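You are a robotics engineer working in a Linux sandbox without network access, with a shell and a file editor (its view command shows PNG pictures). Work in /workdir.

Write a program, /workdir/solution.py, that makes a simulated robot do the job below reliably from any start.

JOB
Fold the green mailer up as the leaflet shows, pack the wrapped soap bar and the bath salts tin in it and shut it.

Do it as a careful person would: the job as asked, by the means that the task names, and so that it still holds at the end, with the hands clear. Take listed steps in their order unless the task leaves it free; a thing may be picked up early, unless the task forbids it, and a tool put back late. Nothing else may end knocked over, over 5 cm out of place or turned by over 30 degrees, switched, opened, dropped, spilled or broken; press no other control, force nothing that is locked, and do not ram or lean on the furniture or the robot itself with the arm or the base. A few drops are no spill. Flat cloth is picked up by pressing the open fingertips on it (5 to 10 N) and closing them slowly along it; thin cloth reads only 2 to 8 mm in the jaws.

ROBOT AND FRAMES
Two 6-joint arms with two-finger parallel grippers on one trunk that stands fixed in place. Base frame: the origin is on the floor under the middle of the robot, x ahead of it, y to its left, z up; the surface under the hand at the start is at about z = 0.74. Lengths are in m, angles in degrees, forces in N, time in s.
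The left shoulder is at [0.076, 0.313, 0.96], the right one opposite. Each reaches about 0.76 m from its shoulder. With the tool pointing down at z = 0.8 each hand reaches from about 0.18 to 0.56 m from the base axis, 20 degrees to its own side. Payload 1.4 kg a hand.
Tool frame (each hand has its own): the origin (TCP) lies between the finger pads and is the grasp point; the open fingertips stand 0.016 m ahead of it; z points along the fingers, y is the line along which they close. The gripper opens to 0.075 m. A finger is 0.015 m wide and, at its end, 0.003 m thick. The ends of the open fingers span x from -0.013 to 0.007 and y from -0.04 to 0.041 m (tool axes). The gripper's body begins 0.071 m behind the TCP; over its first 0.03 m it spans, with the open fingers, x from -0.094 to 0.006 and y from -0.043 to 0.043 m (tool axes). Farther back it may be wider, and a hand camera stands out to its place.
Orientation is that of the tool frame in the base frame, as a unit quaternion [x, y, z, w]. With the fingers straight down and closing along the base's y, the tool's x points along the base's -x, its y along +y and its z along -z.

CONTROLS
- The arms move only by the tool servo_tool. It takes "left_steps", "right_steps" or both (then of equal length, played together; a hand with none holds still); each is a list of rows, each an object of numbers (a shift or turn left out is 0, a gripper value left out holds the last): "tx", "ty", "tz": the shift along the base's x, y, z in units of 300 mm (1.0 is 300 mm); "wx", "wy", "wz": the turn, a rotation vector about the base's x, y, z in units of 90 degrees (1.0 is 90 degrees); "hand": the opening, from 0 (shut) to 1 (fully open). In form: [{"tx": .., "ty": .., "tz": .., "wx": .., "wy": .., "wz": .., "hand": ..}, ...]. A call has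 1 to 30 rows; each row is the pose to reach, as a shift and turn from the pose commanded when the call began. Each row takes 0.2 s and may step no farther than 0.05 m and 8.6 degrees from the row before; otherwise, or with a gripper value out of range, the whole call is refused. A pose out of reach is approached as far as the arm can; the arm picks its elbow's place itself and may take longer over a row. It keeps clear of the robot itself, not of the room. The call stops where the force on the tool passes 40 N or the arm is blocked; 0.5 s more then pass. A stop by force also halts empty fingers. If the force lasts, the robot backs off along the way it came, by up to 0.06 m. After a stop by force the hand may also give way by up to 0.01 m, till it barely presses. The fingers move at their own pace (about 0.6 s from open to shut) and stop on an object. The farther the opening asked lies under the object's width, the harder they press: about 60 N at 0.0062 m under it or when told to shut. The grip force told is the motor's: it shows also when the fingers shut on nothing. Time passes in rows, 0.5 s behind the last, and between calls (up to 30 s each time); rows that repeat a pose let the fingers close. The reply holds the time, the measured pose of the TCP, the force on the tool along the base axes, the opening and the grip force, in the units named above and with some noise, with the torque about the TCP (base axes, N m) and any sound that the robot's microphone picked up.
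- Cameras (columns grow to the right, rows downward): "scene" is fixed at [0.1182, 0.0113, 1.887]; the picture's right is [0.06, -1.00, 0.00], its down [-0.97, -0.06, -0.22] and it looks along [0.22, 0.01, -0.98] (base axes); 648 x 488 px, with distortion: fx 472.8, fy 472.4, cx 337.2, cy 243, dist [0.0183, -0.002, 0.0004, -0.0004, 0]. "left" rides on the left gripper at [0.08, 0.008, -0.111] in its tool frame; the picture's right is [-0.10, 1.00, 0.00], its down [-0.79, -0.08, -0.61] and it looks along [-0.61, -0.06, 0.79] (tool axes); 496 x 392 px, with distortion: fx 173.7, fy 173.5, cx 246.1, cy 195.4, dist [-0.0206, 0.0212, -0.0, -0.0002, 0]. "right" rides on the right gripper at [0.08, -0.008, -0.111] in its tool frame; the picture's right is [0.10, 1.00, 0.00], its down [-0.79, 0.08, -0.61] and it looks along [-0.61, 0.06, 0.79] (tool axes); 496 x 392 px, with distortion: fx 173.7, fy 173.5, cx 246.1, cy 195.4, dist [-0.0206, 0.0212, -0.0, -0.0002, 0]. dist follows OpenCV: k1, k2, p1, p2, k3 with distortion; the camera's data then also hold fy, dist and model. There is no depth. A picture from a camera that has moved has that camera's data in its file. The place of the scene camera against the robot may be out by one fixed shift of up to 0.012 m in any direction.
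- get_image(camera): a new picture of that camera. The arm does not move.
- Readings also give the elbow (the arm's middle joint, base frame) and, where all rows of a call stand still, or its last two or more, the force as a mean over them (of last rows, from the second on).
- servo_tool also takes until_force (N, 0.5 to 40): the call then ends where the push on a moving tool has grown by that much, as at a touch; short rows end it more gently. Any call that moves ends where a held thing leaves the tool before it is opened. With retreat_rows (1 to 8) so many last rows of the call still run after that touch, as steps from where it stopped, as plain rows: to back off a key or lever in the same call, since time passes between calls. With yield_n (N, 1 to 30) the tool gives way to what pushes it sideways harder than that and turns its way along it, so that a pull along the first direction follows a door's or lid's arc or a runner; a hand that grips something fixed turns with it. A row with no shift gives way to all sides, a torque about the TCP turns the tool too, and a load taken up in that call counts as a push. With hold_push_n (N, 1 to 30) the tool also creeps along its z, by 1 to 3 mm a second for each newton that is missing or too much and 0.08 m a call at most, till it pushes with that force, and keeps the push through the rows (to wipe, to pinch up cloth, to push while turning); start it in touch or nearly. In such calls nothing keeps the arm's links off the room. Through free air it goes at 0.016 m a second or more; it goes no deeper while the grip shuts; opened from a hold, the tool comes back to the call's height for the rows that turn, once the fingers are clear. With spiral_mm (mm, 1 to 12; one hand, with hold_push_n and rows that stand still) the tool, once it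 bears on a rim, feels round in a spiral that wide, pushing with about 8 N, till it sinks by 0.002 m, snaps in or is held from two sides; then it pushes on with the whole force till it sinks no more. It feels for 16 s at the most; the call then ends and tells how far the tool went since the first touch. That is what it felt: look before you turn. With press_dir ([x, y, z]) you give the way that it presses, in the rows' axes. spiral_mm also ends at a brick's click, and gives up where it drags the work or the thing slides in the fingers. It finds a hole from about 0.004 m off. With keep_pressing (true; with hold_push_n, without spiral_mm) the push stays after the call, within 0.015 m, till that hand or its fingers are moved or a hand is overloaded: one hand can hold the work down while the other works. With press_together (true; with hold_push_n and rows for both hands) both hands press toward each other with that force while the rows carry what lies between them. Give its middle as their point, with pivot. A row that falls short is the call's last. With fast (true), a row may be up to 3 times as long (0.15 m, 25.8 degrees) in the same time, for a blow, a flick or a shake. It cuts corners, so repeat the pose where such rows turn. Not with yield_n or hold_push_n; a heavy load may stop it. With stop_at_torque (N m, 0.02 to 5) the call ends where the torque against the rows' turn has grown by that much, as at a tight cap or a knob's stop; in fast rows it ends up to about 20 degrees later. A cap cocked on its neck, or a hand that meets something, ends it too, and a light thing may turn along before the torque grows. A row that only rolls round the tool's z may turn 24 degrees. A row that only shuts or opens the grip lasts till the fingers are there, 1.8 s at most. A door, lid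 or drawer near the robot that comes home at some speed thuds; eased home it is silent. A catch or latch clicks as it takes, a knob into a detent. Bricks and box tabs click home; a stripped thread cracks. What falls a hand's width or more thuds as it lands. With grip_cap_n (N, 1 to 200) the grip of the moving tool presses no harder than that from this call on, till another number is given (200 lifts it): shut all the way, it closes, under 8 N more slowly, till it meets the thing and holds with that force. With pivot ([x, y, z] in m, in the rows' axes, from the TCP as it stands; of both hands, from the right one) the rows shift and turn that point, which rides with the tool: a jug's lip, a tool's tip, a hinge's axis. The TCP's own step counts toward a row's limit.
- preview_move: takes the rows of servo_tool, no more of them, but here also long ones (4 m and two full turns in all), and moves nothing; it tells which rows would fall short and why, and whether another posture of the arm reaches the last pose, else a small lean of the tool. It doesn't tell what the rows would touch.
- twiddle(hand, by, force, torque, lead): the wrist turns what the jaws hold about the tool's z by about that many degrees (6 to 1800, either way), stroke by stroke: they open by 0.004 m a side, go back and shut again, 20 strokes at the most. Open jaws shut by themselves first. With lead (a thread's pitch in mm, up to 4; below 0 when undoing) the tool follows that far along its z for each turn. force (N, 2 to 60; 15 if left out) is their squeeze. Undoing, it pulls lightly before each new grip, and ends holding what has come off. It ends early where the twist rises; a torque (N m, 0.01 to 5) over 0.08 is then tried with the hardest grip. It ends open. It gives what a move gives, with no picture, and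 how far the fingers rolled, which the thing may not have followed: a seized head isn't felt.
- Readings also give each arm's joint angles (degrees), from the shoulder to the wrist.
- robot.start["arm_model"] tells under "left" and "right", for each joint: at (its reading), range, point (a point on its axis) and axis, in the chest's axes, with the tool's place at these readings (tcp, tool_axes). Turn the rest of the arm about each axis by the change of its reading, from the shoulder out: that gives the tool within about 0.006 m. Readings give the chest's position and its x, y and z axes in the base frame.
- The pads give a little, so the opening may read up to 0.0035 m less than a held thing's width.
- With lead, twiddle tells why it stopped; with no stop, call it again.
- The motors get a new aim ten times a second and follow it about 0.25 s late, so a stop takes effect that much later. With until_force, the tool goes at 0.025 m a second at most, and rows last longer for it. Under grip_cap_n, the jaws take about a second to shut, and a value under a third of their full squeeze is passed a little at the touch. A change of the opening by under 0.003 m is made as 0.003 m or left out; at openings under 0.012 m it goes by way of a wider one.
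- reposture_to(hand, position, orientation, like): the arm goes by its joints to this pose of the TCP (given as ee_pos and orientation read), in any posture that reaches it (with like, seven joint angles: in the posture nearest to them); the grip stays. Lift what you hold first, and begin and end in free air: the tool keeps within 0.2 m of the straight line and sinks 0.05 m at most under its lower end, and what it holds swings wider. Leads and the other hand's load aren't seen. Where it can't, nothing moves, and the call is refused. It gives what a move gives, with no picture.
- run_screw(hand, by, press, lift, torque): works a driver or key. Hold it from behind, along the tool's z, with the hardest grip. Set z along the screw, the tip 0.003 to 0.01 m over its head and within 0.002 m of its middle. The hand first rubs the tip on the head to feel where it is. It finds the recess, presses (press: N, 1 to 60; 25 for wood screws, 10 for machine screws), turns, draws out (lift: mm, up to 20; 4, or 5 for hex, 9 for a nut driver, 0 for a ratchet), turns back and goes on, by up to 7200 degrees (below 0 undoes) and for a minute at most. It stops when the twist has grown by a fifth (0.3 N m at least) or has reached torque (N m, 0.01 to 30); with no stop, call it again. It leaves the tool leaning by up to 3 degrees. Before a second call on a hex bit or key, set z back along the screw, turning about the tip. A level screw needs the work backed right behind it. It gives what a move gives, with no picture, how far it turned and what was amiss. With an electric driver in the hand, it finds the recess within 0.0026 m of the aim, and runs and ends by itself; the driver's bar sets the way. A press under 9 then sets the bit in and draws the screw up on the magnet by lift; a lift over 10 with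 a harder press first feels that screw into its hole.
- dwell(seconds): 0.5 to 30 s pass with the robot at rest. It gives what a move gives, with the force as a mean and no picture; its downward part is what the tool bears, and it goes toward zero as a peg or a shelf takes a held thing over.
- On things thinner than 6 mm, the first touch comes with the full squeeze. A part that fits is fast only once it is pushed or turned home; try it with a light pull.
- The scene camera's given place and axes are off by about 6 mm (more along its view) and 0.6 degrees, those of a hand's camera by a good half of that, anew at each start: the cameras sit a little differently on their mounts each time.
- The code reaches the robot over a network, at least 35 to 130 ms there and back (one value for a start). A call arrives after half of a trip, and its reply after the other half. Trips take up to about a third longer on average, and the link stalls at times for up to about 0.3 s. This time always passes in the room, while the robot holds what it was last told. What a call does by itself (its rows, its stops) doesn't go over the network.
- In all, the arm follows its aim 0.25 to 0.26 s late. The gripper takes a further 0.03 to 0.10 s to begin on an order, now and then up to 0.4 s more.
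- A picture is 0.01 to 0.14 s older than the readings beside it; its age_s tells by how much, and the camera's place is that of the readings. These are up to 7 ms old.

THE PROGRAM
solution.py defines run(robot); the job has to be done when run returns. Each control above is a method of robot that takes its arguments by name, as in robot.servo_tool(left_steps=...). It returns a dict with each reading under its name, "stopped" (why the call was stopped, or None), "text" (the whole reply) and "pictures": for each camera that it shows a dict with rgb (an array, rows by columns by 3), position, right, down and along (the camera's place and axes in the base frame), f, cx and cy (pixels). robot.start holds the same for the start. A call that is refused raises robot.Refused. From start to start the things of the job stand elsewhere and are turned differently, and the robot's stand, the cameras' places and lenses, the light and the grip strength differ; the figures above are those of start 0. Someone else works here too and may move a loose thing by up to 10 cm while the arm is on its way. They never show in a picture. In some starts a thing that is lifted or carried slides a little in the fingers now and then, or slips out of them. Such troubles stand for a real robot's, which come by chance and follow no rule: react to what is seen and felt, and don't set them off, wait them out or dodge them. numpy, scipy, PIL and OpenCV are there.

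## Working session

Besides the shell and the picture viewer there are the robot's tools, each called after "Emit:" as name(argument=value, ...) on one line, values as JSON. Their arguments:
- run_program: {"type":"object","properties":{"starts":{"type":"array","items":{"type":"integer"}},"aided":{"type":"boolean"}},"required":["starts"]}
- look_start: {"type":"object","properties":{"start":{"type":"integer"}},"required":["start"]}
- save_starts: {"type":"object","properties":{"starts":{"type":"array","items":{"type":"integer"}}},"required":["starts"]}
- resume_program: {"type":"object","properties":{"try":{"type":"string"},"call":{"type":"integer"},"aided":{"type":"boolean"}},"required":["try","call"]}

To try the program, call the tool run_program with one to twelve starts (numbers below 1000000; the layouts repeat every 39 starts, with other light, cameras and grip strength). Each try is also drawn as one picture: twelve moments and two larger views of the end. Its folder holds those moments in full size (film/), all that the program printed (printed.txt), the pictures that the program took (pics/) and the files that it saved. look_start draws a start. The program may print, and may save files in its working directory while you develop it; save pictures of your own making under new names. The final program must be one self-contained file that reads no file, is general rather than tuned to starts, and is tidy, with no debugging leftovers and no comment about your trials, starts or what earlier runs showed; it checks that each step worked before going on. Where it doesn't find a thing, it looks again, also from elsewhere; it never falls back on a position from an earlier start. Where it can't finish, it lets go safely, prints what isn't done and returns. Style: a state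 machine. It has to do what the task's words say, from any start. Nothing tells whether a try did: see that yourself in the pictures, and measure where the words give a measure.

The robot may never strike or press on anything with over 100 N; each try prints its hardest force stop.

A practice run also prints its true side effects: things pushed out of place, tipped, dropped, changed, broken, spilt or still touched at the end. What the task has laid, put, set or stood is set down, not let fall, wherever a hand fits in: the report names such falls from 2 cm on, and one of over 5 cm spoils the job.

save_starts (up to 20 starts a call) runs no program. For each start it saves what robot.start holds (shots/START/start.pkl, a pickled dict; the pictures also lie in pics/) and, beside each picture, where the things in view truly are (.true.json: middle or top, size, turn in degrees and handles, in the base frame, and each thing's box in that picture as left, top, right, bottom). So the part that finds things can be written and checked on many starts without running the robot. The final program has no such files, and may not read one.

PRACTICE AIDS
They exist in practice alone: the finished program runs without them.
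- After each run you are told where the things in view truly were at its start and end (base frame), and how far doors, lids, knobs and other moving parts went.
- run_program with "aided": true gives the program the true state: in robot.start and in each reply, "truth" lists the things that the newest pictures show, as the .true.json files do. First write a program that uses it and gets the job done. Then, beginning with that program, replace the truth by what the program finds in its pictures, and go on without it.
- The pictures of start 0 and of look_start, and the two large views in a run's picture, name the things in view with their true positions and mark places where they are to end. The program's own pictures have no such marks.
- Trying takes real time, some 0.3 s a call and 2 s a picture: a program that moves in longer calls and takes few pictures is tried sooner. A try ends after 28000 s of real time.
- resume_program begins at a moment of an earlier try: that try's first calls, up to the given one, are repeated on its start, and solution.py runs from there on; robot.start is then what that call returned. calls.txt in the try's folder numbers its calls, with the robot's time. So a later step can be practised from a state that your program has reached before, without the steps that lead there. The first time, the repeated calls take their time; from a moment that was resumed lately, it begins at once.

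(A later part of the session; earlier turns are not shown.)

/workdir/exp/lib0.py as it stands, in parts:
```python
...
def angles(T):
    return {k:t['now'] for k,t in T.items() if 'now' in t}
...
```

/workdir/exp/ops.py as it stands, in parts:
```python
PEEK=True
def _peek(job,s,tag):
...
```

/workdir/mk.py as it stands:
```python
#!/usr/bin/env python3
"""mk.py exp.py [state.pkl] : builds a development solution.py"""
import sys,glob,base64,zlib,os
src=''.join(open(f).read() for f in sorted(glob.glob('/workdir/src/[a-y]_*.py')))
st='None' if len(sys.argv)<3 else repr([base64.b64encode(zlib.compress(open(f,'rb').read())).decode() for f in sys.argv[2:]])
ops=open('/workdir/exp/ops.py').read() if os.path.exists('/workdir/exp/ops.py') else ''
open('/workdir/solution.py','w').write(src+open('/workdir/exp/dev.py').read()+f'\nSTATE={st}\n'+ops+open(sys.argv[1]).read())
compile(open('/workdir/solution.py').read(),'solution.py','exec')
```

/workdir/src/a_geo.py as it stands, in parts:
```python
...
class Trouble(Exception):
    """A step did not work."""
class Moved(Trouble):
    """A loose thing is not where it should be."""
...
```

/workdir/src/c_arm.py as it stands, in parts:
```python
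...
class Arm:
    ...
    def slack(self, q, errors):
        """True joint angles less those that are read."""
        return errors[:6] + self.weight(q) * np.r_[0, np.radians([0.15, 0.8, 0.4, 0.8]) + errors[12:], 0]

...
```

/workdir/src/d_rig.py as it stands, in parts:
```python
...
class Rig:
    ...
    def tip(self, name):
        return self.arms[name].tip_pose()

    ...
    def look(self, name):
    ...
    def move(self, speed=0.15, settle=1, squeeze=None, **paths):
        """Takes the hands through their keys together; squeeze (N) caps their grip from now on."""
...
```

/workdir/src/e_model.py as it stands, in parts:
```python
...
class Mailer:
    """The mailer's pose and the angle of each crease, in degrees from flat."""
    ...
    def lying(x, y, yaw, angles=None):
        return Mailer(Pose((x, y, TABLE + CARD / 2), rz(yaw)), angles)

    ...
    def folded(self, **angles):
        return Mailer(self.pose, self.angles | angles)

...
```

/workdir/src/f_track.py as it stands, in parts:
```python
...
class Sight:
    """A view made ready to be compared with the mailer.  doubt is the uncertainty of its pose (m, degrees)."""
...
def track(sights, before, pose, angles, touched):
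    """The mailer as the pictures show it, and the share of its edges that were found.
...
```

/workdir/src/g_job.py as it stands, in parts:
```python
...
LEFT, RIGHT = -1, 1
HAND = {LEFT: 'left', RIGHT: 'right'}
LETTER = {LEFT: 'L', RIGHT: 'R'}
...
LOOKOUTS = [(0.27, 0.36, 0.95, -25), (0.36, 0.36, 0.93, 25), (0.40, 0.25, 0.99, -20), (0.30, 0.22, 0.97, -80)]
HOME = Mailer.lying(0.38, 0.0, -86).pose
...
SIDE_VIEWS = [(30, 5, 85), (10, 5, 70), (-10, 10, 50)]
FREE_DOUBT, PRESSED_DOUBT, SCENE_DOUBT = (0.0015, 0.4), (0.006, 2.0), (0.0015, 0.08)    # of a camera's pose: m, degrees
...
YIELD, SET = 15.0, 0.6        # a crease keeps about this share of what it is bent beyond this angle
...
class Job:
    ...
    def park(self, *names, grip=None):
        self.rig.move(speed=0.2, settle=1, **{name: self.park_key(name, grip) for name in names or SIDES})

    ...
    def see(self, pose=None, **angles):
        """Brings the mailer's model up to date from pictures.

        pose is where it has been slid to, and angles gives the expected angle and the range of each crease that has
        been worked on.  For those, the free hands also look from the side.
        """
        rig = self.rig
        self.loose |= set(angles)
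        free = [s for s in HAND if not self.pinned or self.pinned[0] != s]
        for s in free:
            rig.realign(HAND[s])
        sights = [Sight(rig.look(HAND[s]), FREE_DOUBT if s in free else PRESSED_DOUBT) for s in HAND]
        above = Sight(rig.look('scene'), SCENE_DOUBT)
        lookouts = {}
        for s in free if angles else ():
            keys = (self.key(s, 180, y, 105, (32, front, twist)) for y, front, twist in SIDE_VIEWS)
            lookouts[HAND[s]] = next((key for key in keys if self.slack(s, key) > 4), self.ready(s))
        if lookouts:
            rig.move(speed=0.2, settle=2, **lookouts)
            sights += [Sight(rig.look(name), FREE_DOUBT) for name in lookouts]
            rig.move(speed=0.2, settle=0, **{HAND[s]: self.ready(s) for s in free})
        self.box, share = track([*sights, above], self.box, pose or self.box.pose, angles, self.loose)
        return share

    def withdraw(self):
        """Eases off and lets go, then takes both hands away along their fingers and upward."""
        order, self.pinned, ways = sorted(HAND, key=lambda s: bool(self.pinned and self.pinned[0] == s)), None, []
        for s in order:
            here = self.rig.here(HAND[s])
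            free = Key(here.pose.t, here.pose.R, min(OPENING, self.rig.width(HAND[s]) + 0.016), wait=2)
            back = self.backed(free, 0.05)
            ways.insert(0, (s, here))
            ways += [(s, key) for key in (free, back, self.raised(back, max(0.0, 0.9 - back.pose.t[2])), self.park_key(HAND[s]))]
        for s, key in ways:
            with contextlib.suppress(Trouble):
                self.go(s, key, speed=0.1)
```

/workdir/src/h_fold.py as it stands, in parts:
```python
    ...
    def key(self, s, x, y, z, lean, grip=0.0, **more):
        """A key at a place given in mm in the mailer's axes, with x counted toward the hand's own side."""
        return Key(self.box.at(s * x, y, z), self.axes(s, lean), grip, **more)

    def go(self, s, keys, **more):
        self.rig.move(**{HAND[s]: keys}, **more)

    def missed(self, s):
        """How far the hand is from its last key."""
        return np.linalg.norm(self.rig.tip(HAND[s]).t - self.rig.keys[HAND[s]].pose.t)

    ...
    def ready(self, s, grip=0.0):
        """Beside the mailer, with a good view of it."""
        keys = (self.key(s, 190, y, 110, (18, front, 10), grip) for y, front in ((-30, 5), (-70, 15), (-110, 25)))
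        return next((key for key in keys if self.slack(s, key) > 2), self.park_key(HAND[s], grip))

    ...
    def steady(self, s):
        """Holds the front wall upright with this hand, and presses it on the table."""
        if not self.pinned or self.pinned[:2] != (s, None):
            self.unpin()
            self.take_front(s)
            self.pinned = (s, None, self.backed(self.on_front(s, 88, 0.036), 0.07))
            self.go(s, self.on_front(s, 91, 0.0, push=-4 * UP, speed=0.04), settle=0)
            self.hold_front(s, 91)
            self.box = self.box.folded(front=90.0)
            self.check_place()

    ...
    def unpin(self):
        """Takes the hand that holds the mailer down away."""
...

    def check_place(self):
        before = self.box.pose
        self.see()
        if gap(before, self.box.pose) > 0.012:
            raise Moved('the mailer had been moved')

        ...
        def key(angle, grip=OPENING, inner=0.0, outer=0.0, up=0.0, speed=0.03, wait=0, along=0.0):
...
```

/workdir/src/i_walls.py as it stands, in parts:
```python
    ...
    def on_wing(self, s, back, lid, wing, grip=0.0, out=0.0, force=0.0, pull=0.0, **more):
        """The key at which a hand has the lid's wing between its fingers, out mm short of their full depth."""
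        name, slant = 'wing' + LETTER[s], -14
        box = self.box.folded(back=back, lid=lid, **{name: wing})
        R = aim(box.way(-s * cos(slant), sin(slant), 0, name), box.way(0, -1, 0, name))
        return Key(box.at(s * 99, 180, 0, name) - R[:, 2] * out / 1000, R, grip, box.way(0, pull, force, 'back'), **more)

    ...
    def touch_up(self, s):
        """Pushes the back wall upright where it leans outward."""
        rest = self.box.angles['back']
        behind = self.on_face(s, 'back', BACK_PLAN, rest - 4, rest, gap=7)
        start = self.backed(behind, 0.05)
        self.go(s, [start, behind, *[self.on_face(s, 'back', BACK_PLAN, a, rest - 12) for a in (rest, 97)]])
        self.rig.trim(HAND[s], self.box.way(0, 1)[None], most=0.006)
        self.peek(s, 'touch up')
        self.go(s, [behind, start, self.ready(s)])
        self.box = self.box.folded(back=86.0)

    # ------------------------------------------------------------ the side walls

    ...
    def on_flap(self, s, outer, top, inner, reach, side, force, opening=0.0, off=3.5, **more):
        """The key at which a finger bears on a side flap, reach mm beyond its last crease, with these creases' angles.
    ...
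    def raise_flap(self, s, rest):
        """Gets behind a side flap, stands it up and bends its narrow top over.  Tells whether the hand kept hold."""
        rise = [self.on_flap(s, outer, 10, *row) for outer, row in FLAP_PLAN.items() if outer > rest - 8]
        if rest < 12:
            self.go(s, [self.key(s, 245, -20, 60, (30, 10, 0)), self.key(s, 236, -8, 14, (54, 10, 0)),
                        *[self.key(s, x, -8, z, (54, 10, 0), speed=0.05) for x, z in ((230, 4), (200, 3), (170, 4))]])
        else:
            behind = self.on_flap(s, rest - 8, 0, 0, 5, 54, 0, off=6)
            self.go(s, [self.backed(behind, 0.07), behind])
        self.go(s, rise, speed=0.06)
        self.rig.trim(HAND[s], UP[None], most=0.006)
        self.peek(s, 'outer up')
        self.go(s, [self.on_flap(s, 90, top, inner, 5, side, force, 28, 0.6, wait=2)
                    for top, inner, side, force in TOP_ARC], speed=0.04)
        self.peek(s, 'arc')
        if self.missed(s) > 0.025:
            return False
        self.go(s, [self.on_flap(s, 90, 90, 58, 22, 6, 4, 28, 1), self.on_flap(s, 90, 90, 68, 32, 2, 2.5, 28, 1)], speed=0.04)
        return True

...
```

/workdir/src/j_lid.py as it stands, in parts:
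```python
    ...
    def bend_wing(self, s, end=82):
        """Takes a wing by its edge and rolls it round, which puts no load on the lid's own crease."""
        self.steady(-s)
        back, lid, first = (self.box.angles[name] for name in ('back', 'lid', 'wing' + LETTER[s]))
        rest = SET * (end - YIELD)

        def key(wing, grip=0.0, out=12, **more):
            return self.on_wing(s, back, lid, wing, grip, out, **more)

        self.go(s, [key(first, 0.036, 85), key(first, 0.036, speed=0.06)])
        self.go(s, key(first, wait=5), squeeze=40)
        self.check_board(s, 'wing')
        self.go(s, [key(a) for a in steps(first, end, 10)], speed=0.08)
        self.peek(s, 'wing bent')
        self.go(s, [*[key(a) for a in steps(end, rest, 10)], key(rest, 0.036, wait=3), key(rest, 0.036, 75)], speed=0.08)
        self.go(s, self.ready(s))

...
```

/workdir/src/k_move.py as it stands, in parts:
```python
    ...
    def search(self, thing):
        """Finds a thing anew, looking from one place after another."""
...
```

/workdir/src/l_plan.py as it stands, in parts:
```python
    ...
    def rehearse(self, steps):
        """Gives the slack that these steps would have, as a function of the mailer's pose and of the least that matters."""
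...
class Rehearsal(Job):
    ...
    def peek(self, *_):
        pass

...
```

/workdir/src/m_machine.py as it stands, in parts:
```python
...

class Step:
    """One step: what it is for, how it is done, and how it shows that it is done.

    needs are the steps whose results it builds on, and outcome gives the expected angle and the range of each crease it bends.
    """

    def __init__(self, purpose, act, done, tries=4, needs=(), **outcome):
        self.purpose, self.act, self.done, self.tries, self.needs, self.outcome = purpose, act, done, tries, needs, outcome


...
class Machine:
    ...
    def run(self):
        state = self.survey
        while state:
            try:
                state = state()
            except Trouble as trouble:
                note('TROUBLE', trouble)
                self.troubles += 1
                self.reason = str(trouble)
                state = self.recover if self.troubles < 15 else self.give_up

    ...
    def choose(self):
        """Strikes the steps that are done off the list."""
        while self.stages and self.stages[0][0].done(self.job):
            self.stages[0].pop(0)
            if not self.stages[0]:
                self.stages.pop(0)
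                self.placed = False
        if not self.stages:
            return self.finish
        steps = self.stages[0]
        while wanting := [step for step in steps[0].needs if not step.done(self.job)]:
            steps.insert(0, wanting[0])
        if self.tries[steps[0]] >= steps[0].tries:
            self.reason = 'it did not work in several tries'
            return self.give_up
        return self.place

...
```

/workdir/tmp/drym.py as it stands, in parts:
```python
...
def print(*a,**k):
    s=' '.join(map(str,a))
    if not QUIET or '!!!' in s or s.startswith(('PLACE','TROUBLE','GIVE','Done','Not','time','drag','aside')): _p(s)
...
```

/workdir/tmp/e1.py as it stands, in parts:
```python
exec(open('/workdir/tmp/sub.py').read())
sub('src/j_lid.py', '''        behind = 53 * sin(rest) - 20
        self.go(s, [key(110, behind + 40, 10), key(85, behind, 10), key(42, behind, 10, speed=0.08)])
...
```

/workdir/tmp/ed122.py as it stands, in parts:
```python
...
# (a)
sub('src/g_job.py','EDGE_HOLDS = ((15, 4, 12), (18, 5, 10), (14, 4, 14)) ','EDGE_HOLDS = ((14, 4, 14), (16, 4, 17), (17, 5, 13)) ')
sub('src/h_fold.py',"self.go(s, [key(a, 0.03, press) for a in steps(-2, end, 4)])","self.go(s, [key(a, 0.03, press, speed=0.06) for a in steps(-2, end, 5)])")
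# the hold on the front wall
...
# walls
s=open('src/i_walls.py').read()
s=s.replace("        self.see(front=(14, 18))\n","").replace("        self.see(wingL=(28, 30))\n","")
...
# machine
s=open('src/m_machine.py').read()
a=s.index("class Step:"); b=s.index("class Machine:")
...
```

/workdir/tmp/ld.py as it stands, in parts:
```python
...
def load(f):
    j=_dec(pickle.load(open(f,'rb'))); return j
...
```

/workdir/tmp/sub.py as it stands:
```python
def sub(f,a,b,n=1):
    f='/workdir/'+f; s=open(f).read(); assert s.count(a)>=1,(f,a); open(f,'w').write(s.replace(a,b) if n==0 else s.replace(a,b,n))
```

```bash
cd /workdir && for d in runs/13[45]_start*; do grep -h -B4 -A5 "\. touch up" $d/log.txt | grep -E "touch up|outer up|right tip" | sed -E 's/ (ear|wing|lid|top|inner|outer|front)[A-Z]*\*?=[-0-9()+]+//g; s/ tip \[[^]]*\]//; s/ +/ /g; s/, 0.741//; s/tilt 0//; s/\] \[.*//' | tr '\n' ' ' | cut -c1-260 | sed "s|^|${d:5} |"; echo; done
```

```text
134_start3 [365] . touch up M [0.391, 0.004] yaw -90.0  back=92  [365] right box [76.6 56.4 27.9] err [-8.4 1.1 -2.7 [369] . outer up M [0.393, 0.007] yaw -88.0  back=85  [369] right box [ 95.5 -11.6 60.7] err [-5.6 1.3 -1.4 

134_start4 [388] . touch up M [0.374, 0.009, 0.743] yaw -93.0 tilt 2 back=92  [388] right box [79.9 58.1 25.6] err [-1.5 -1.9 -5.  [392] . outer up M [0.375, 0.013] yaw -92.0  back=83  [392] right box [ 97.9 -11.3 61.1] err [-5.3 -0.7 -1.1 

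134_start5 [363] . touch up M [0.366, 0.086, 0.742] yaw -96.0 tilt 1 back=92  [363] right box [81. 57.9 25.8] err [-5.6 -2.7 -4.8 [369] . outer up M [0.367, 0.088] yaw -95.0  back=86  [369] right box [94.9 -5.8 62.8] err [0.4 2.1 5.  

134_start6 [348] . touch up M [0.385, 0.003, 0.742] yaw -88.0 tilt 1 back=92  [348] right box [79.4 59.2 26.9] err [-0.1 -1.4 -3.8 [352] . outer up M [0.387, 0.005] yaw -87.0  back=87  [352] right box [95.7 -9.9 62.6] err [-3.9 1.1 0.5 

134_start7 [363] . touch up M [0.379, 0.016, 0.742] yaw -100.0 tilt 1 back=92  [363] right box [79.4 60.8 27.6] err [ 1.1 -1.6 -3.  [367] . outer up M [0.38, 0.016] yaw -99.0  back=88  [367] right box [96.6 -8.5 61.5] err [-2.3 0.8 -0.7 

135_start1 [384] . touch up M [0.404, -0.002] yaw -86.0  back=92  [384] right box [79.1 58.5 26.7] err [-5.7 -1.8 -4.  [388] . outer up M [0.405, 0.002] yaw -84.0  back=87  [388] right box [ 95.9 -10.6 62.3] err [-4.7 0.5 0.2 

135_start10 [338] . touch up M [0.387, -0.002, 0.742] yaw -89.0 tilt 1 back=92  [338] right box [79.8 60.5 22.8] err [ 1.2 -1.7 -7.8 [342] . outer up M [0.388, -0.001] yaw -88.0  back=84  [342] right box [ 97. -10.6 61. ] err [-4.6 -0.2 -1.1 

135_start13 [336] . touch up M [0.38, 0.013, 0.742] yaw -89.0 tilt 1 back=92  [336] right box [81. 60.1 22.8] err [ 0.7 -3. -7.8 [340] . outer up M [0.382, 0.015] yaw -88.0  back=87  [340] right box [97.3 -9.8 61.1] err [-3.8 -0.4 -1.  

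135_start26 [360] . touch up M [0.379, 0.004, 0.742] yaw -87.0 tilt 1 back=92  [360] right box [80.3 60.1 24.7] err [ 0.8 -2.2 -5.9 [364] . outer up M [0.38, 0.005] yaw -87.0  back=87  [364] right box [ 97.1 -10.1 62. ] err [-4.1 -0.3 -0.1 

135_start5 [365] . touch up M [0.367, 0.088] yaw -96.0  back=92  [365] right box [78.9 55.4 27.6] err [-10.1 -0.3 -3.1 [369] . outer up M [0.366, 0.1] yaw -93.0  back=84  [369] right box [94.8 -6.6 63. ] err [-0.5 2.2 0.9 

135_start7 [352] . touch up M [0.349, 0.001, 0.743] yaw -96.0 tilt 2 back=92  [352] right box [80.1 59.2 27.1] err [-0.4 -2. -3.5 [356] . outer up M [0.351, 0.003] yaw -95.0  back=85  [356] right box [ 95.3 -10.7 62. ] err [-4.5 2.1 -0.1 

135_start8 [333] . touch up M [0.387, 0.02] yaw -85.0  back=91  [333] right box [77.2 57.7 27.4] err [-7.8 0.2 -3.2 [337] . outer up M [0.388, 0.024] yaw -84.0  back=88  [337] right box [ 96.5 -10.6 60.9] err [-4.5 0.1 -1.2 

135_start9 [336] . touch up M [0.388, 0.014, 0.742] yaw -87.0 tilt 1 back=92  [336] right box [79.8 59.8 24.3] err [ 0.5 -1.8 -6.3 [342] . outer up M [0.389, 0.015] yaw -86.0  back=87  [342] right box [ 98.8 -10.6 60.9] err [-4.4 -2.1 -4.2 
```

```bash
cd /workdir && for d in runs/13[45]_start*; do echo -n "${d:5}: "; grep -hE "STEP lift|\. tipped|SEE.*(front|wingL|inner[LR])\*" $d/log.txt | awk '/STEP lift/{p=1} p' | python3 -c "
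import sys,re
o=[];w=0
for l in sys.stdin:
    if 'STEP' in l: key={'front':'front',\"lid's\":'wingL','right':'innerR','left':'innerL'}[l.split()[3]]; o.append(' '+key+l.split()[-1]+':'); w=1
    elif 'tipped' in l:
        m=re.search(key+r'=(-?\d+)',l); o.append(m[1] if m else '0')
    elif w:
        m=re.search(key+r'\*=(-?\d+)\(?([-+]\d+)?',l); o.append('>'+(str(int(m[1])-int(m[2] or 0)) if m else '?')); w=0
print(''.join(o))"; done; grep -n "EDGE_HOLDS =" old/src_134/g_job.py;  W=420 C=230 ./rs runs/135_start8 'STEP lift the front' 12
```

```text
134_start1:  front1:10
134_start3:  front1:2>2 front2:41>15 wingL1:0>0 wingL2:50>21 innerR1:10>10 innerL1:40>11
134_start4:  front1:>0 front2:0>0 front3:10>10 wingL1:17>18 wingL2:73>34 innerR1:40>15 innerL1:41>14
134_start5:  front1:2>2 front2:41>15 wingL1:0>3 wingL2:55>24 innerR1:40>15 innerL1:40>14
134_start6:  front1:3>3 front2:3>3 front3:3>3 front4:6>5 front5:46>17 wingL1:50>21 innerR1:40>15 innerL1:40>11
134_start7:  front1:2>2 front2:5>3 front3:42>15 wingL1:0>3 wingL2:55>25 innerR1:41>12 innerL1:40>11
135_start1:  front1:0>0 front2:3>3 front3:40>14 wingL1:50>20 innerR1:41>14 innerL1:41>13
135_start10:  front1:5>4 front2:44>16 wingL1:50>21 innerR1:40>14 innerL1:40>15
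135_start13:  front1:3>4 front2:44>14 wingL1:51>21 innerR1:41>16 innerL1:41>15
135_start26:  front1:5>4 front2:40>15 wingL1:50>21 innerR1:41>15 innerL1:41>15
135_start5:  front1:5>5 front2:45>17 wingL1:52>22 innerR1:40>15
135_start7:  front1:0>0 front2:0>0 front3:9>9 wingL1:51>22 innerR1:41>15 innerL1:40>15
135_start8:  front1:0>0 front2:6>6 front3:45>17 wingL1:50>21 innerR1:41>12 innerL1:40>14
135_start9:  front1:0>0 front2:>0 front3:40>15 wingL1:49>21 innerR1:40>14 innerL1:40>15
6:EDGE_HOLDS = ((14, 4, 14), (16, 4, 17), (17, 5, 13))        # the push of the inner and the outer fingertip, and their squeeze
STEP lift the front wall 1
[93] SEE 0.93 [0.369 0.143] -78.9 err [0.4 0.6 0.1] 
[97] . tipped y-77.0  | [-46.4 -65.8 8.6] err [10.6 3.6 -11.4] F [-4.6, 2.9, 14.1] w 0.0328
[106] SEE 0.96 [0.369 0.144] -78.4 err [1. 1.3 -0.5] front*=-0(-0)
STEP lift the front wall 2
[110] SEE 0.93 [0.368 0.143] -78.3 err [0.6 0.5 -0.2] 
[114] . tipped y-77.0 front=6 | [-45.6 -72.6 11.3] err [4.1 1.5 -8.7] F [-2.4, 0.8, 14.9] w 0.0406
[123] SEE 0.96 [0.367 0.143] -78.3 err [0.6 1.3 -0.3] front*=5(-1)
STEP lift the front wall 3
[127] SEE 0.93 [0.367 0.142] -78.2 err [-0.1 0.3 -0.1] 
[131] . tipped y-77.0 front=45 | [-48. -78. 16.8] err [-1.7 2.8 -3.2] F [-7.5, -0.2, 18.3] w 0.0577
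[140] SEE 0.96 [0.366 0.142] -78.0 err [0.6 2. -0.] front*=17(-0)
```

```bash
cd /workdir && cat > tmp/e2.py <<'EOF'
exec(open('/workdir/tmp/sub.py').read())
sub('src/h_fold.py', '''        if not self.pinned or self.pinned[:2] != (s, None):
            self.unpin()''', '''        if not self.pinned or self.pinned[:2] != (s, None) or self.missed(s) > 0.011:
            self.unpin()''')
sub('src/h_fold.py', '''    def check_place(self):
''', '''    def check_hold(self, s, before):
        """Tells by the hand that steadies the mailer whether it has slid."""
        if np.linalg.norm((self.rig.tip(HAND[s]).t - before.t)[:2]) > 0.0045:
            raise Moved('the mailer has slid')

    def check_place(self):
''')
sub('src/i_walls.py', '''        self.box = self.box.folded(back=86.0)
''', '''        self.box = self.box.folded(back=86.0)
        self.check_place()
''')
sub('src/i_walls.py', '''        if rest < 12:
            self.go(s, [self.key(s, 245''', '''        held = self.rig.tip(HAND[-s])
        if rest < 12:
            self.go(s, [self.key(s, 245''')
sub('src/i_walls.py', '''        self.peek(s, 'outer up')
        self.go(s, [self.on_flap(s, 90, top''', '''        self.peek(s, 'outer up')
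        self.check_hold(-s, held)
        self.go(s, [self.on_flap(s, 90, top''')
EOF
python3 tmp/e2.py; cat tmp/base.py; cat > tmp/q1.py <<'EOF'
exec(open('/workdir/tmp/ld.py').read())
j=load('runs/135_start9/state_418.pkl')
j.pinned=None
for lid in (-40,-34,-26):
  for s in (LEFT,RIGHT):
    for end in (60,70,82):
        j.box=Mailer(HOME,{**j.box.angles,'lid':lid,'wingL':24,'wingR':0})
        st=Step('',lambda job:job.bend_wing(s,end),None)
        sl=j.rehearse([st])
        print(lid,s,end,[round(sl(Mailer.lying(x,y,yaw).pose)) for x,y,yaw in ((0.38,0,-86),(0.38,0,-94),(0.356,0,-86),(0.356,0,-94),(0.38,0.03,-90),(0.38,-0.03,-90))], [round(j.slack(s,j.on_wing(s,90,lid,a,0,12))) for a in (0,20,40,60,82)],round(j.slack(s,j.on_wing(s,90,lid,0,0.036,85))),round(j.slack(s,j.on_wing(s,90,lid,40,0.036,75))))
EOF
OMP_NUM_THREADS=1 python3 tmp/q1.py
```

```text
import pickle,glob,sys,json
exec(''.join(open(f).read() for f in sorted(glob.glob('/workdir/src/[a-y]_*.py'))))
np.set_printoptions(precision=3,suppress=True,linewidth=200)
note=print
def loadview(f):
    d=pickle.load(open(f,'rb'))
    v=View(dict(rgb=d['rgb'],position=d['t'],right=d['R'][:,0],down=d['R'][:,1],along=d['R'][:,2],f=d['f'][0],fy=d['f'][1],cx=d['c'][0],cy=d['c'][1],dist=d['k']),d['name']); v.d=d
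    if 'q' in d and d['name']!='scene': v.q=d['q'][d['name']]
    return v
def startof(s): return pickle.load(open(f'/workdir/shots/{s}/start.pkl','rb'))
def mkview(d):
    v=View(dict(rgb=d['rgb'],position=d['t'],right=d['R'][:,0],down=d['R'][:,1],along=d['R'][:,2],f=d['f'][0],fy=d['f'][1],cx=d['c'][0],cy=d['c'][1],dist=d['k']),d['name']); v.d=d; return v
def survey(s):
    L=pickle.load(open(sorted(glob.glob(f'/workdir/runs/*_start{s}/survey.pkl'))[-1],'rb')); (t,yaw),T=L[-1],L[-2]
    B=Mailer.lying(t[0],t[1],yaw); m=T['green mailer']; shift=B.pose@Mailer.lying(*m['centre'][:2],m['yaw']).pose.inverse()
    return [mkview(d) for d in L[:-2]],B,T,shift
-40 -1 60 [23, 22, 23, 22, 22, 24] [7, 23, 44, 44, 41] -24 42
-40 -1 70 [23, 22, 23, 22, 22, 24] [7, 23, 44, 44, 41] -24 42
-40 -1 82 [23, 22, 23, 22, 22, 24] [7, 23, 44, 44, 41] -24 42
-40 1 60 [-90, -25, -90, -18, -90, -90] [-90, 21, 39, 41, 39] -90 39
-40 1 70 [-90, -25, -90, -18, -90, -90] [-90, 21, 39, 41, 39] -90 39
-40 1 82 [-90, -25, -90, -18, -90, -90] [-90, 21, 39, 41, 39] -90 39
-34 -1 60 [23, 21, 23, 21, 21, 24] [8, 24, 47, 46, 44] -14 43
-34 -1 70 [23, 21, 23, 21, 21, 24] [8, 24, 47, 46, 44] -14 43
-34 -1 82 [23, 21, 23, 21, 21, 24] [8, 24, 47, 46, 44] -14 43
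-34 1 60 [-90, -15, -90, -10, -19, -90] [-13, 21, 42, 44, 42] -90 39
-34 1 70 [-90, -15, -90, -10, -19, -90] [-13, 21, 42, 44, 42] -90 39
-34 1 82 [-90, -15, -90, -10, -19, -90] [-13, 21, 42, 44, 42] -90 39
-26 -1 60 [23, 20, 23, 20, 20, 24] [8, 25, 39, 37, 45] -3 35
-26 -1 70 [23, 20, 23, 20, 20, 24] [8, 25, 39, 37, 45] -3 35
-26 -1 82 [23, 20, 23, 20, 20, 24] [8, 25, 39, 37, 45] -3 35
-26 1 60 [-90, -4, -24, -1, -5, -28] [3, 22, 44, 44, 47] -90 39
-26 1 70 [-90, -4, -24, -1, -5, -28] [3, 22, 44, 44, 47] -90 39
-26 1 82 [-90, -4, -24, -1, -5, -28] [3, 22, 44, 44, 47] -90 39
```

```bash
cd /workdir && cat > tmp/e3.py <<'EOF'
exec(open('/workdir/tmp/sub.py').read())
sub('src/j_lid.py', '''        back, lid, first = (self.box.angles[name] for name in ('back', 'lid', 'wing' + LETTER[s]))
        rest = SET * (end - YIELD)
''', '''        back, lid, wing = (self.box.angles[name] for name in ('back', 'lid', 'wing' + LETTER[s]))
        first, rest = max(wing, 20), SET * (end - YIELD)
''')
sub('src/j_lid.py', '''        self.go(s, [key(first, 0.036, 85), key(first, 0.036, speed=0.06)])
''', '''        self.go(s, [key(first, 0.06, 70), key(first, 0.06, speed=0.06), key(first, 0.02, wait=2)])
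''')
EOF
python3 tmp/e3.py; sed -i 's/for end in (60,70,82)/for end in (82,)/' tmp/q1.py;  OMP_NUM_THREADS=1 python3 tmp/q1.py
```

```text
-40 -1 82 [24, 22, 24, 22, 22, 24] [7, 23, 44, 44, 41] -24 42
-40 1 82 [20, 21, 20, 21, 21, 20] [-90, 21, 39, 41, 39] -90 39
-34 -1 82 [24, 22, 24, 22, 21, 25] [8, 24, 47, 46, 44] -14 43
-34 1 82 [20, 21, 20, 21, 22, 19] [-13, 21, 42, 44, 42] -90 39
-26 -1 82 [24, 21, 24, 21, 20, 25] [8, 25, 39, 37, 45] -3 35
-26 1 82 [19, 21, 19, 21, 22, 18] [3, 22, 44, 44, 47] -90 39
```

```bash
cd /workdir && cat src/f_track.py; grep -h "SEE" runs/13[456]_start*/log.txt | awk '{print $3}' | sort -n | uniq -c | head -24 | tr '\n' ' '
```

```text
# ---------------------------------------------------------------- following the mailer as it is folded

class Sight:
    """A view made ready to be compared with the mailer.  doubt is the uncertainty of its pose (m, degrees)."""

    def __init__(self, view, doubt):
        self.view, self.told = view, view.pose
        self.doubt = np.repeat([doubt[0], np.radians(doubt[1])], 3)
        light, plain = view.soft[..., 1], view.green < 0.085
        robot = (light < 72) & (warmth(view.soft) < 0.04) | (light > 175) & (view.name == 'scene')
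        self.covered = cv2.morphologyEx((plain & robot).astype(np.float32), cv2.MORPH_OPEN, np.ones((4, 4)))
        self.vote = (np.where(plain, -1, 1) * (1 - self.covered)).astype(np.float32)

    def edges(self, mailer, mask):
        """The rim points at which the green should be seen to end: numbers, places, picture places and normals."""
        view, (points, ways) = self.view, mailer.rim()
        faces, eye = mailer.R[RIM_PANEL, :, 2], view.pose.t - points
        facing, far = np.sign((faces * eye).sum(1))[:, None], np.linalg.norm(eye, axis=1)
        cut_pixels = RIM_CUT * (np.cross(ways, faces) * eye).sum(1) * CARD * view.f[0] / far ** 2
        points = points + faces * facing * CARD / 2
        uv = view.project(points)
        along = view.project(points + ways * 1e-3) - uv
        normals = facing * along[:, ::-1] * vec(-1, 1) / (np.linalg.norm(along, axis=1)[:, None] + 1e-9)
        behind = sample(mask, (uv + 2.5 * normals)[None])[0]
        covered = sample(self.covered, np.stack([uv - 2 * normals, uv + 2 * normals])).max(0)
        seen = np.flatnonzero(((cut_pixels > 0.45) | (behind == 0)) & (covered < 0.3) & view.inside(uv, 4)
                              & (eye @ view.pose.R[:, 2] < -0.02))
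        seen = seen[~mailer.hides(points[seen], view.pose.t)]
        return seen, points[seen], uv[seen], normals[seen]

    def drops(self, uv, normals, reach):
        """How clearly (0 to 1) the green ends within reach pixels of each place, and how far out."""
        if not len(uv):
            return np.zeros(0), np.zeros(0)
        s = np.arange(-reach - 1.5, reach + 1.6, 0.5)
        line = uv[:, None] + normals[:, None] * s[None, :, None]
        green, free = sample(self.view.green, line), sample(self.covered, line + 1.5 * normals[:, None]) < 0.3
        drop = (green[:, :-4] - green[:, 4:]) * (green[:, :-4] > 0.075) * free[:, 4:]
        rows, s = np.arange(len(uv)), s[2:-2]
        nearness = np.exp(-0.5 * (s / reach) ** 2)
        best = (np.minimum(drop, 0.04 + drop / 8) * nearness)[:, 1:-1].argmax(1) + 1
        before, peak, after = (drop[rows, best + k] for k in (-1, 0, 1))
        offset = s[best] + np.clip(0.25 * (after - before) / np.maximum(2 * peak - before - after, 1e-4), -0.5, 0.5)
        return np.clip(peak / 0.03 - 0.4, 0, 1) * nearness[best] ** 0.5, offset

    def agreement(self, mailer, reach=2.0):
        """How well this mailer agrees with the picture: a score, and the clearness of each edge point."""
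        mask = mailer.silhouette(self.view)
        clear = self.drops(*self.edges(mailer, mask)[2:], reach)[0]
        pixel = 100 * np.linalg.norm(self.view.pose.t - mailer.pose.t) / self.view.f[0]
        return (clear - 0.3).sum() + 0.25 * pixel ** 2 * cv2.mean(self.vote * mask)[0] * mask.size, clear


def refine(sights, mailer, spreads, reaches):
    """Fits the mailer's pose, the creases named in spreads and the cameras' poses to the edges in the pictures."""
    loose, first = [NAMES.index(name) for name in spreads], mailer
    size = 3 + len(loose)
    spread = np.concatenate([(0.02, 0.02, 0.2), np.radians(list(spreads.values())), *[s.doubt for s in sights]])
    x = np.concatenate([np.zeros(size), *[s.view.pose.minus(s.told) for s in sights]])
    for reach in reaches:
        H, g = np.diag(spread ** -2.0), -x / spread ** 2
        hinges = [(mailer.at(*PANELS[name][1], 0, name), mailer.way(*PANELS[name][2], 0, name)) for name in spreads]
        for k, sight in enumerate(sights):
            view = sight.view
            seen, points, uv, normals = sight.edges(mailer, mailer.silhouette(view))
            clear, offset = sight.drops(uv, normals, reach)
            slope = np.stack([((view.project(points + d) - uv) * normals).sum(1) for d in 1e-4 * np.eye(3)], 1) / 1e-4
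            J = np.zeros((len(seen), len(x)))
            J[:, :2], J[:, 2] = slope[:, :2], np.cross(points - mailer.pose.t, slope)[:, 2]
            for j, (point, axis) in enumerate(hinges):
                J[:, 3 + j] = RIM_HANGS_ON[seen, loose[j]] * (np.cross(points - point, slope) @ axis)
            J[:, size + 6 * k:size + 6 * k + 6] = -np.hstack([slope, np.cross(points - view.pose.t, slope)])
            variance = 0.6 ** 2 + (0.0008 * np.linalg.norm(slope, axis=1)) ** 2
            weight = 0.3 * clear / (variance + offset ** 2 * min(1, 3 / reach) ** 2)
            H, g = H + J.T @ (J * weight[:, None]), g + J.T @ (weight * offset)
        x = x + np.linalg.solve(H, g)
        mailer = Mailer(first.pose.nudged(np.r_[x[:2], 0, 0, 0, x[2]]),
                        first.angles | {name: first.angles[name] + np.degrees(d) for name, d in zip(spreads, x[3:])})
        for sight, shift in zip(sights, x[size:].reshape(-1, 6)):
            sight.view.pose = sight.told.nudged(shift)
    return mailer


def likely_pose(scene, mailer):
    """Where the mailer's outline fits the view from above best, within 0.14 m and 45 degrees of its pose."""
    view, best = scene.view, (-np.inf,)
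    pixel = (view.pose.t[2] - TABLE) / view.f[0]
    reach, edge = int(0.14 / pixel), 300
    vote = np.pad(scene.vote, edge)
    for yaw in range(-45, 46, 3):
        turned = Mailer(Pose(mailer.pose.t, rz(yaw) @ mailer.pose.R), mailer.angles)
        mask = turned.silhouette(view).astype(np.float32)
        u, v, w, h = cv2.boundingRect(mask.astype(np.uint8))
        score = cv2.matchTemplate(vote[edge + v - reach:edge + v + h + reach, edge + u - reach:edge + u + w + reach],
                                  mask[v:v + h, u:u + w], cv2.TM_CCORR)
        _, top, _, place = cv2.minMaxLoc(score)
        best = max(best, (top - abs(yaw), place, yaw))
    uv = view.project(mailer.pose.t + np.array([(0, 0, 0), mm(1, 0, 0), mm(0, 1, 0)]))
    shift = np.linalg.solve((uv[1:] - uv[0]).T, np.subtract(best[1], reach))
    return Pose(mailer.pose.t + mm(*shift, 0), rz(best[2]) @ mailer.pose.R)


def track(sights, before, pose, angles, touched):
    """The mailer as the pictures show it, and the share of its edges that were found.

    pose is where it is expected, angles gives the expected angle and the range of each crease that has been worked on
    since, and touched names the creases that are no longer flat.  The last sight is the view from above.
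    """
    expected = {name: (before.angles[name], 3) for name in NAMES if name in touched} | angles
    spreads, found = {name: within for name, (_, within) in expected.items()}, []

    def score(mailer):
        surprise = sum(min(4, 2 * ((mailer.angles[name] - angle) / within) ** 2) for name, (angle, within) in expected.items())
        return sum(sight.agreement(mailer)[0] for sight in sights) - surprise

    def vary(mailer, name, trials):
        return max((mailer.folded(**{name: trial}) for trial in (mailer.angles[name], *trials)), key=score)

    hoped = before.folded(**{name: angle for name, (angle, _) in angles.items()})
    for guess in (hoped, before) if angles else (before,):
        likely = likely_pose(sights[-1], Mailer(pose, guess.angles))
        for start in (pose, likely) if gap(pose, likely) > 0.008 else (pose,):
            for sight in sights:
                sight.view.pose = sight.told
            mailer = refine(sights, Mailer(start, guess.angles), spreads, (8, 6, 4))
            for name in sorted(angles, key=NAMES.index):
                (angle, within), was = angles[name], before.angles[name]
                mailer = vary(mailer, name, np.arange(min(angle - within, was - 5), max(angle + within, was + 5), 3))
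            mailer = refine(sights, mailer, spreads, (4, 3, 2))
            for name in sorted(expected, key=NAMES.index) if angles else ():
                mailer = vary(mailer, name, mailer.angles[name] + np.r_[-15, -10, -6, -3, 3, 6, 10, 15])
            mailer = refine(sights, mailer, spreads, (2, 2, 2))
            found.append((score(mailer), mailer, [sight.view.pose for sight in sights]))
    mailer, views = max(found, key=lambda fit: fit[0])[1:]
    for sight, pose in zip(sights, views):
        sight.view.pose = pose
    for name in sorted(expected, key=NAMES.index):          # a crease may also have gone where it was not expected
        other = vary(mailer, name, np.arange(-40, 130, 5))
        if score(other) > score(mailer) + 10:
            expected[name], spreads[name] = (other.angles[name], 10), 10
            mailer = refine(sights, other, spreads, (4, 3, 2))
    return mailer, np.concatenate([sight.agreement(mailer)[1] for sight in sights]).mean()
      1 0.10       1 0.54       1 0.61       1 0.62       1 0.66       1 0.67       1 0.70       1 0.71       3 0.72       3 0.73       1 0.74       4 0.76       3 0.77       5 0.78       6 0.79       9 0.80       9 0.81       9 0.82      18 0.83      18 0.84      31 0.85      42 0.86      35 0.87      53 0.88 
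```

```bash
cd /workdir && cat > tmp/e4.py <<'EOF'
exec(open('/workdir/tmp/sub.py').read())
sub('src/g_job.py', '''        sights = [Sight(rig.look(HAND[s]), FREE_DOUBT if s in free else PRESSED_DOUBT) for s in HAND]
        above = Sight(rig.look('scene'), SCENE_DOUBT)
        lookouts = {}
        for s in free if angles else ():
            keys = (self.key(s, 180, y, 105, (32, front, twist)) for y, front, twist in SIDE_VIEWS)
            lookouts[HAND[s]] = next((key for key in keys if self.slack(s, key) > 4), self.ready(s))
        if lookouts:
            rig.move(speed=0.2, settle=2, **lookouts)
            sights += [Sight(rig.look(name), FREE_DOUBT) for name in lookouts]
            rig.move(speed=0.2, settle=0, **{HAND[s]: self.ready(s) for s in free})
        self.box, share = track([*sights, above], self.box, pose or self.box.pose, angles, self.loose)
        return share
''', '''        sights = [Sight(rig.look(HAND[s]), FREE_DOUBT if s in free else PRESSED_DOUBT) for s in HAND]
        above = Sight(rig.look('scene'), SCENE_DOUBT)
        lookouts = {}
        for s in free if angles else ():
            keys = (self.key(s, 180, y, 105, (32, front, twist)) for y, front, twist in SIDE_VIEWS)
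            lookouts[HAND[s]] = next((key for key in keys if self.slack(s, key) > 4), self.ready(s))
        if lookouts:
            rig.move(speed=0.2, settle=2, **lookouts)
            sights += [Sight(rig.look(name), FREE_DOUBT) for name in lookouts]
            rig.move(speed=0.2, settle=0, **{HAND[s]: self.ready(s) for s in free})
        box, share = track([*sights, above], self.box, pose or self.box.pose, angles, self.loose)
        if share < SEEN:
            raise Unseen('the mailer is not seen clearly')
        self.box = box

    def look_around(self, **angles):
        """Finds the mailer anew, looking from one place after another."""
        rig, sights = self.rig, []
        for lookout in LOOKOUTS[::-1]:
            for s, name in HAND.items():
                rig.move(speed=0.2, settle=2, **{name: self.lookout(s, *lookout)})
                sights.append(Sight(rig.look(name), FREE_DOUBT))
        self.park()
        above = Sight(rig.look('scene'), SCENE_DOUBT)
        self.box = track([*sights, above], self.box, self.box.pose, angles, self.loose)[0]
''')
EOF
grep -n "class Trouble" -A8 src/*.py | cut -d- -f2- | head -20; grep -n "Moved" src/*.py | grep -v raise; awk '{print $2, $3}' runs/135_start8/calls.txt | sed -n '330,345p'; head -5 runs/135_start8/calls.txt | cut -c1-150
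```

```text
src/a_geo.py:19:class Trouble(Exception):
20-    """A step did not work."""
21-
22-
23-class Moved(Trouble):
24-    """A loose thing is not where it should be."""
25-
26-
27-# ---------------------------------------------------------------- geometry
src/a_geo.py:23:class Moved(Trouble):
667.3 s
668.2 s
669.2 s
669.3 s
672.9 s
677.1 s
680.3 s
680.3 s
685.4 s
685.4 s
687.2 s
688.6 s
688.6 s
691.2 s
691.3 s
692.7 s
1 1.9 s servo_tool
2 2.0 s get_image
3 2.0 s get_image
4 2.1 s get_image
5 4.7 s servo_tool
```

```bash
cd /workdir && cat > tmp/e4.py <<'EOF'
exec(open('/workdir/tmp/sub.py').read())
sub('src/g_job.py', '''        self.box, share = track([*sights, above], self.box, pose or self.box.pose, angles, self.loose)
        return share
''', '''        box, share = track([*sights, above], self.box, pose or self.box.pose, angles, self.loose)
        if share < 0.5:
            raise Trouble('the mailer is not seen as it should be')
        self.box = box
''')
sub('src/m_machine.py', "self.recover if self.troubles < 15 else self.give_up", "self.recover if self.troubles < PATIENCE else self.give_up")
sub('src/m_machine.py', '''            self.stages[0].pop(0)
''', '''            self.stages[0].pop(0)
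            self.troubles = 0
''')
sub('src/m_machine.py', '''class Step:
''', '''PATIENCE = 10                 # so many troubles without progress end the work


class Step:
''')
EOF
python3 tmp/e4.py && grep -n "= self.see\|= job.see\|if self.see\|if job.see" src/*.py; grep -n "raise Moved\|raise Trouble" src/*.py | wc -l; sed -i 's/^PEEK=True/PEEK=False/' exp/ops.py && ./mk.py exp/all.py && echo built
```

```text
17
built
```

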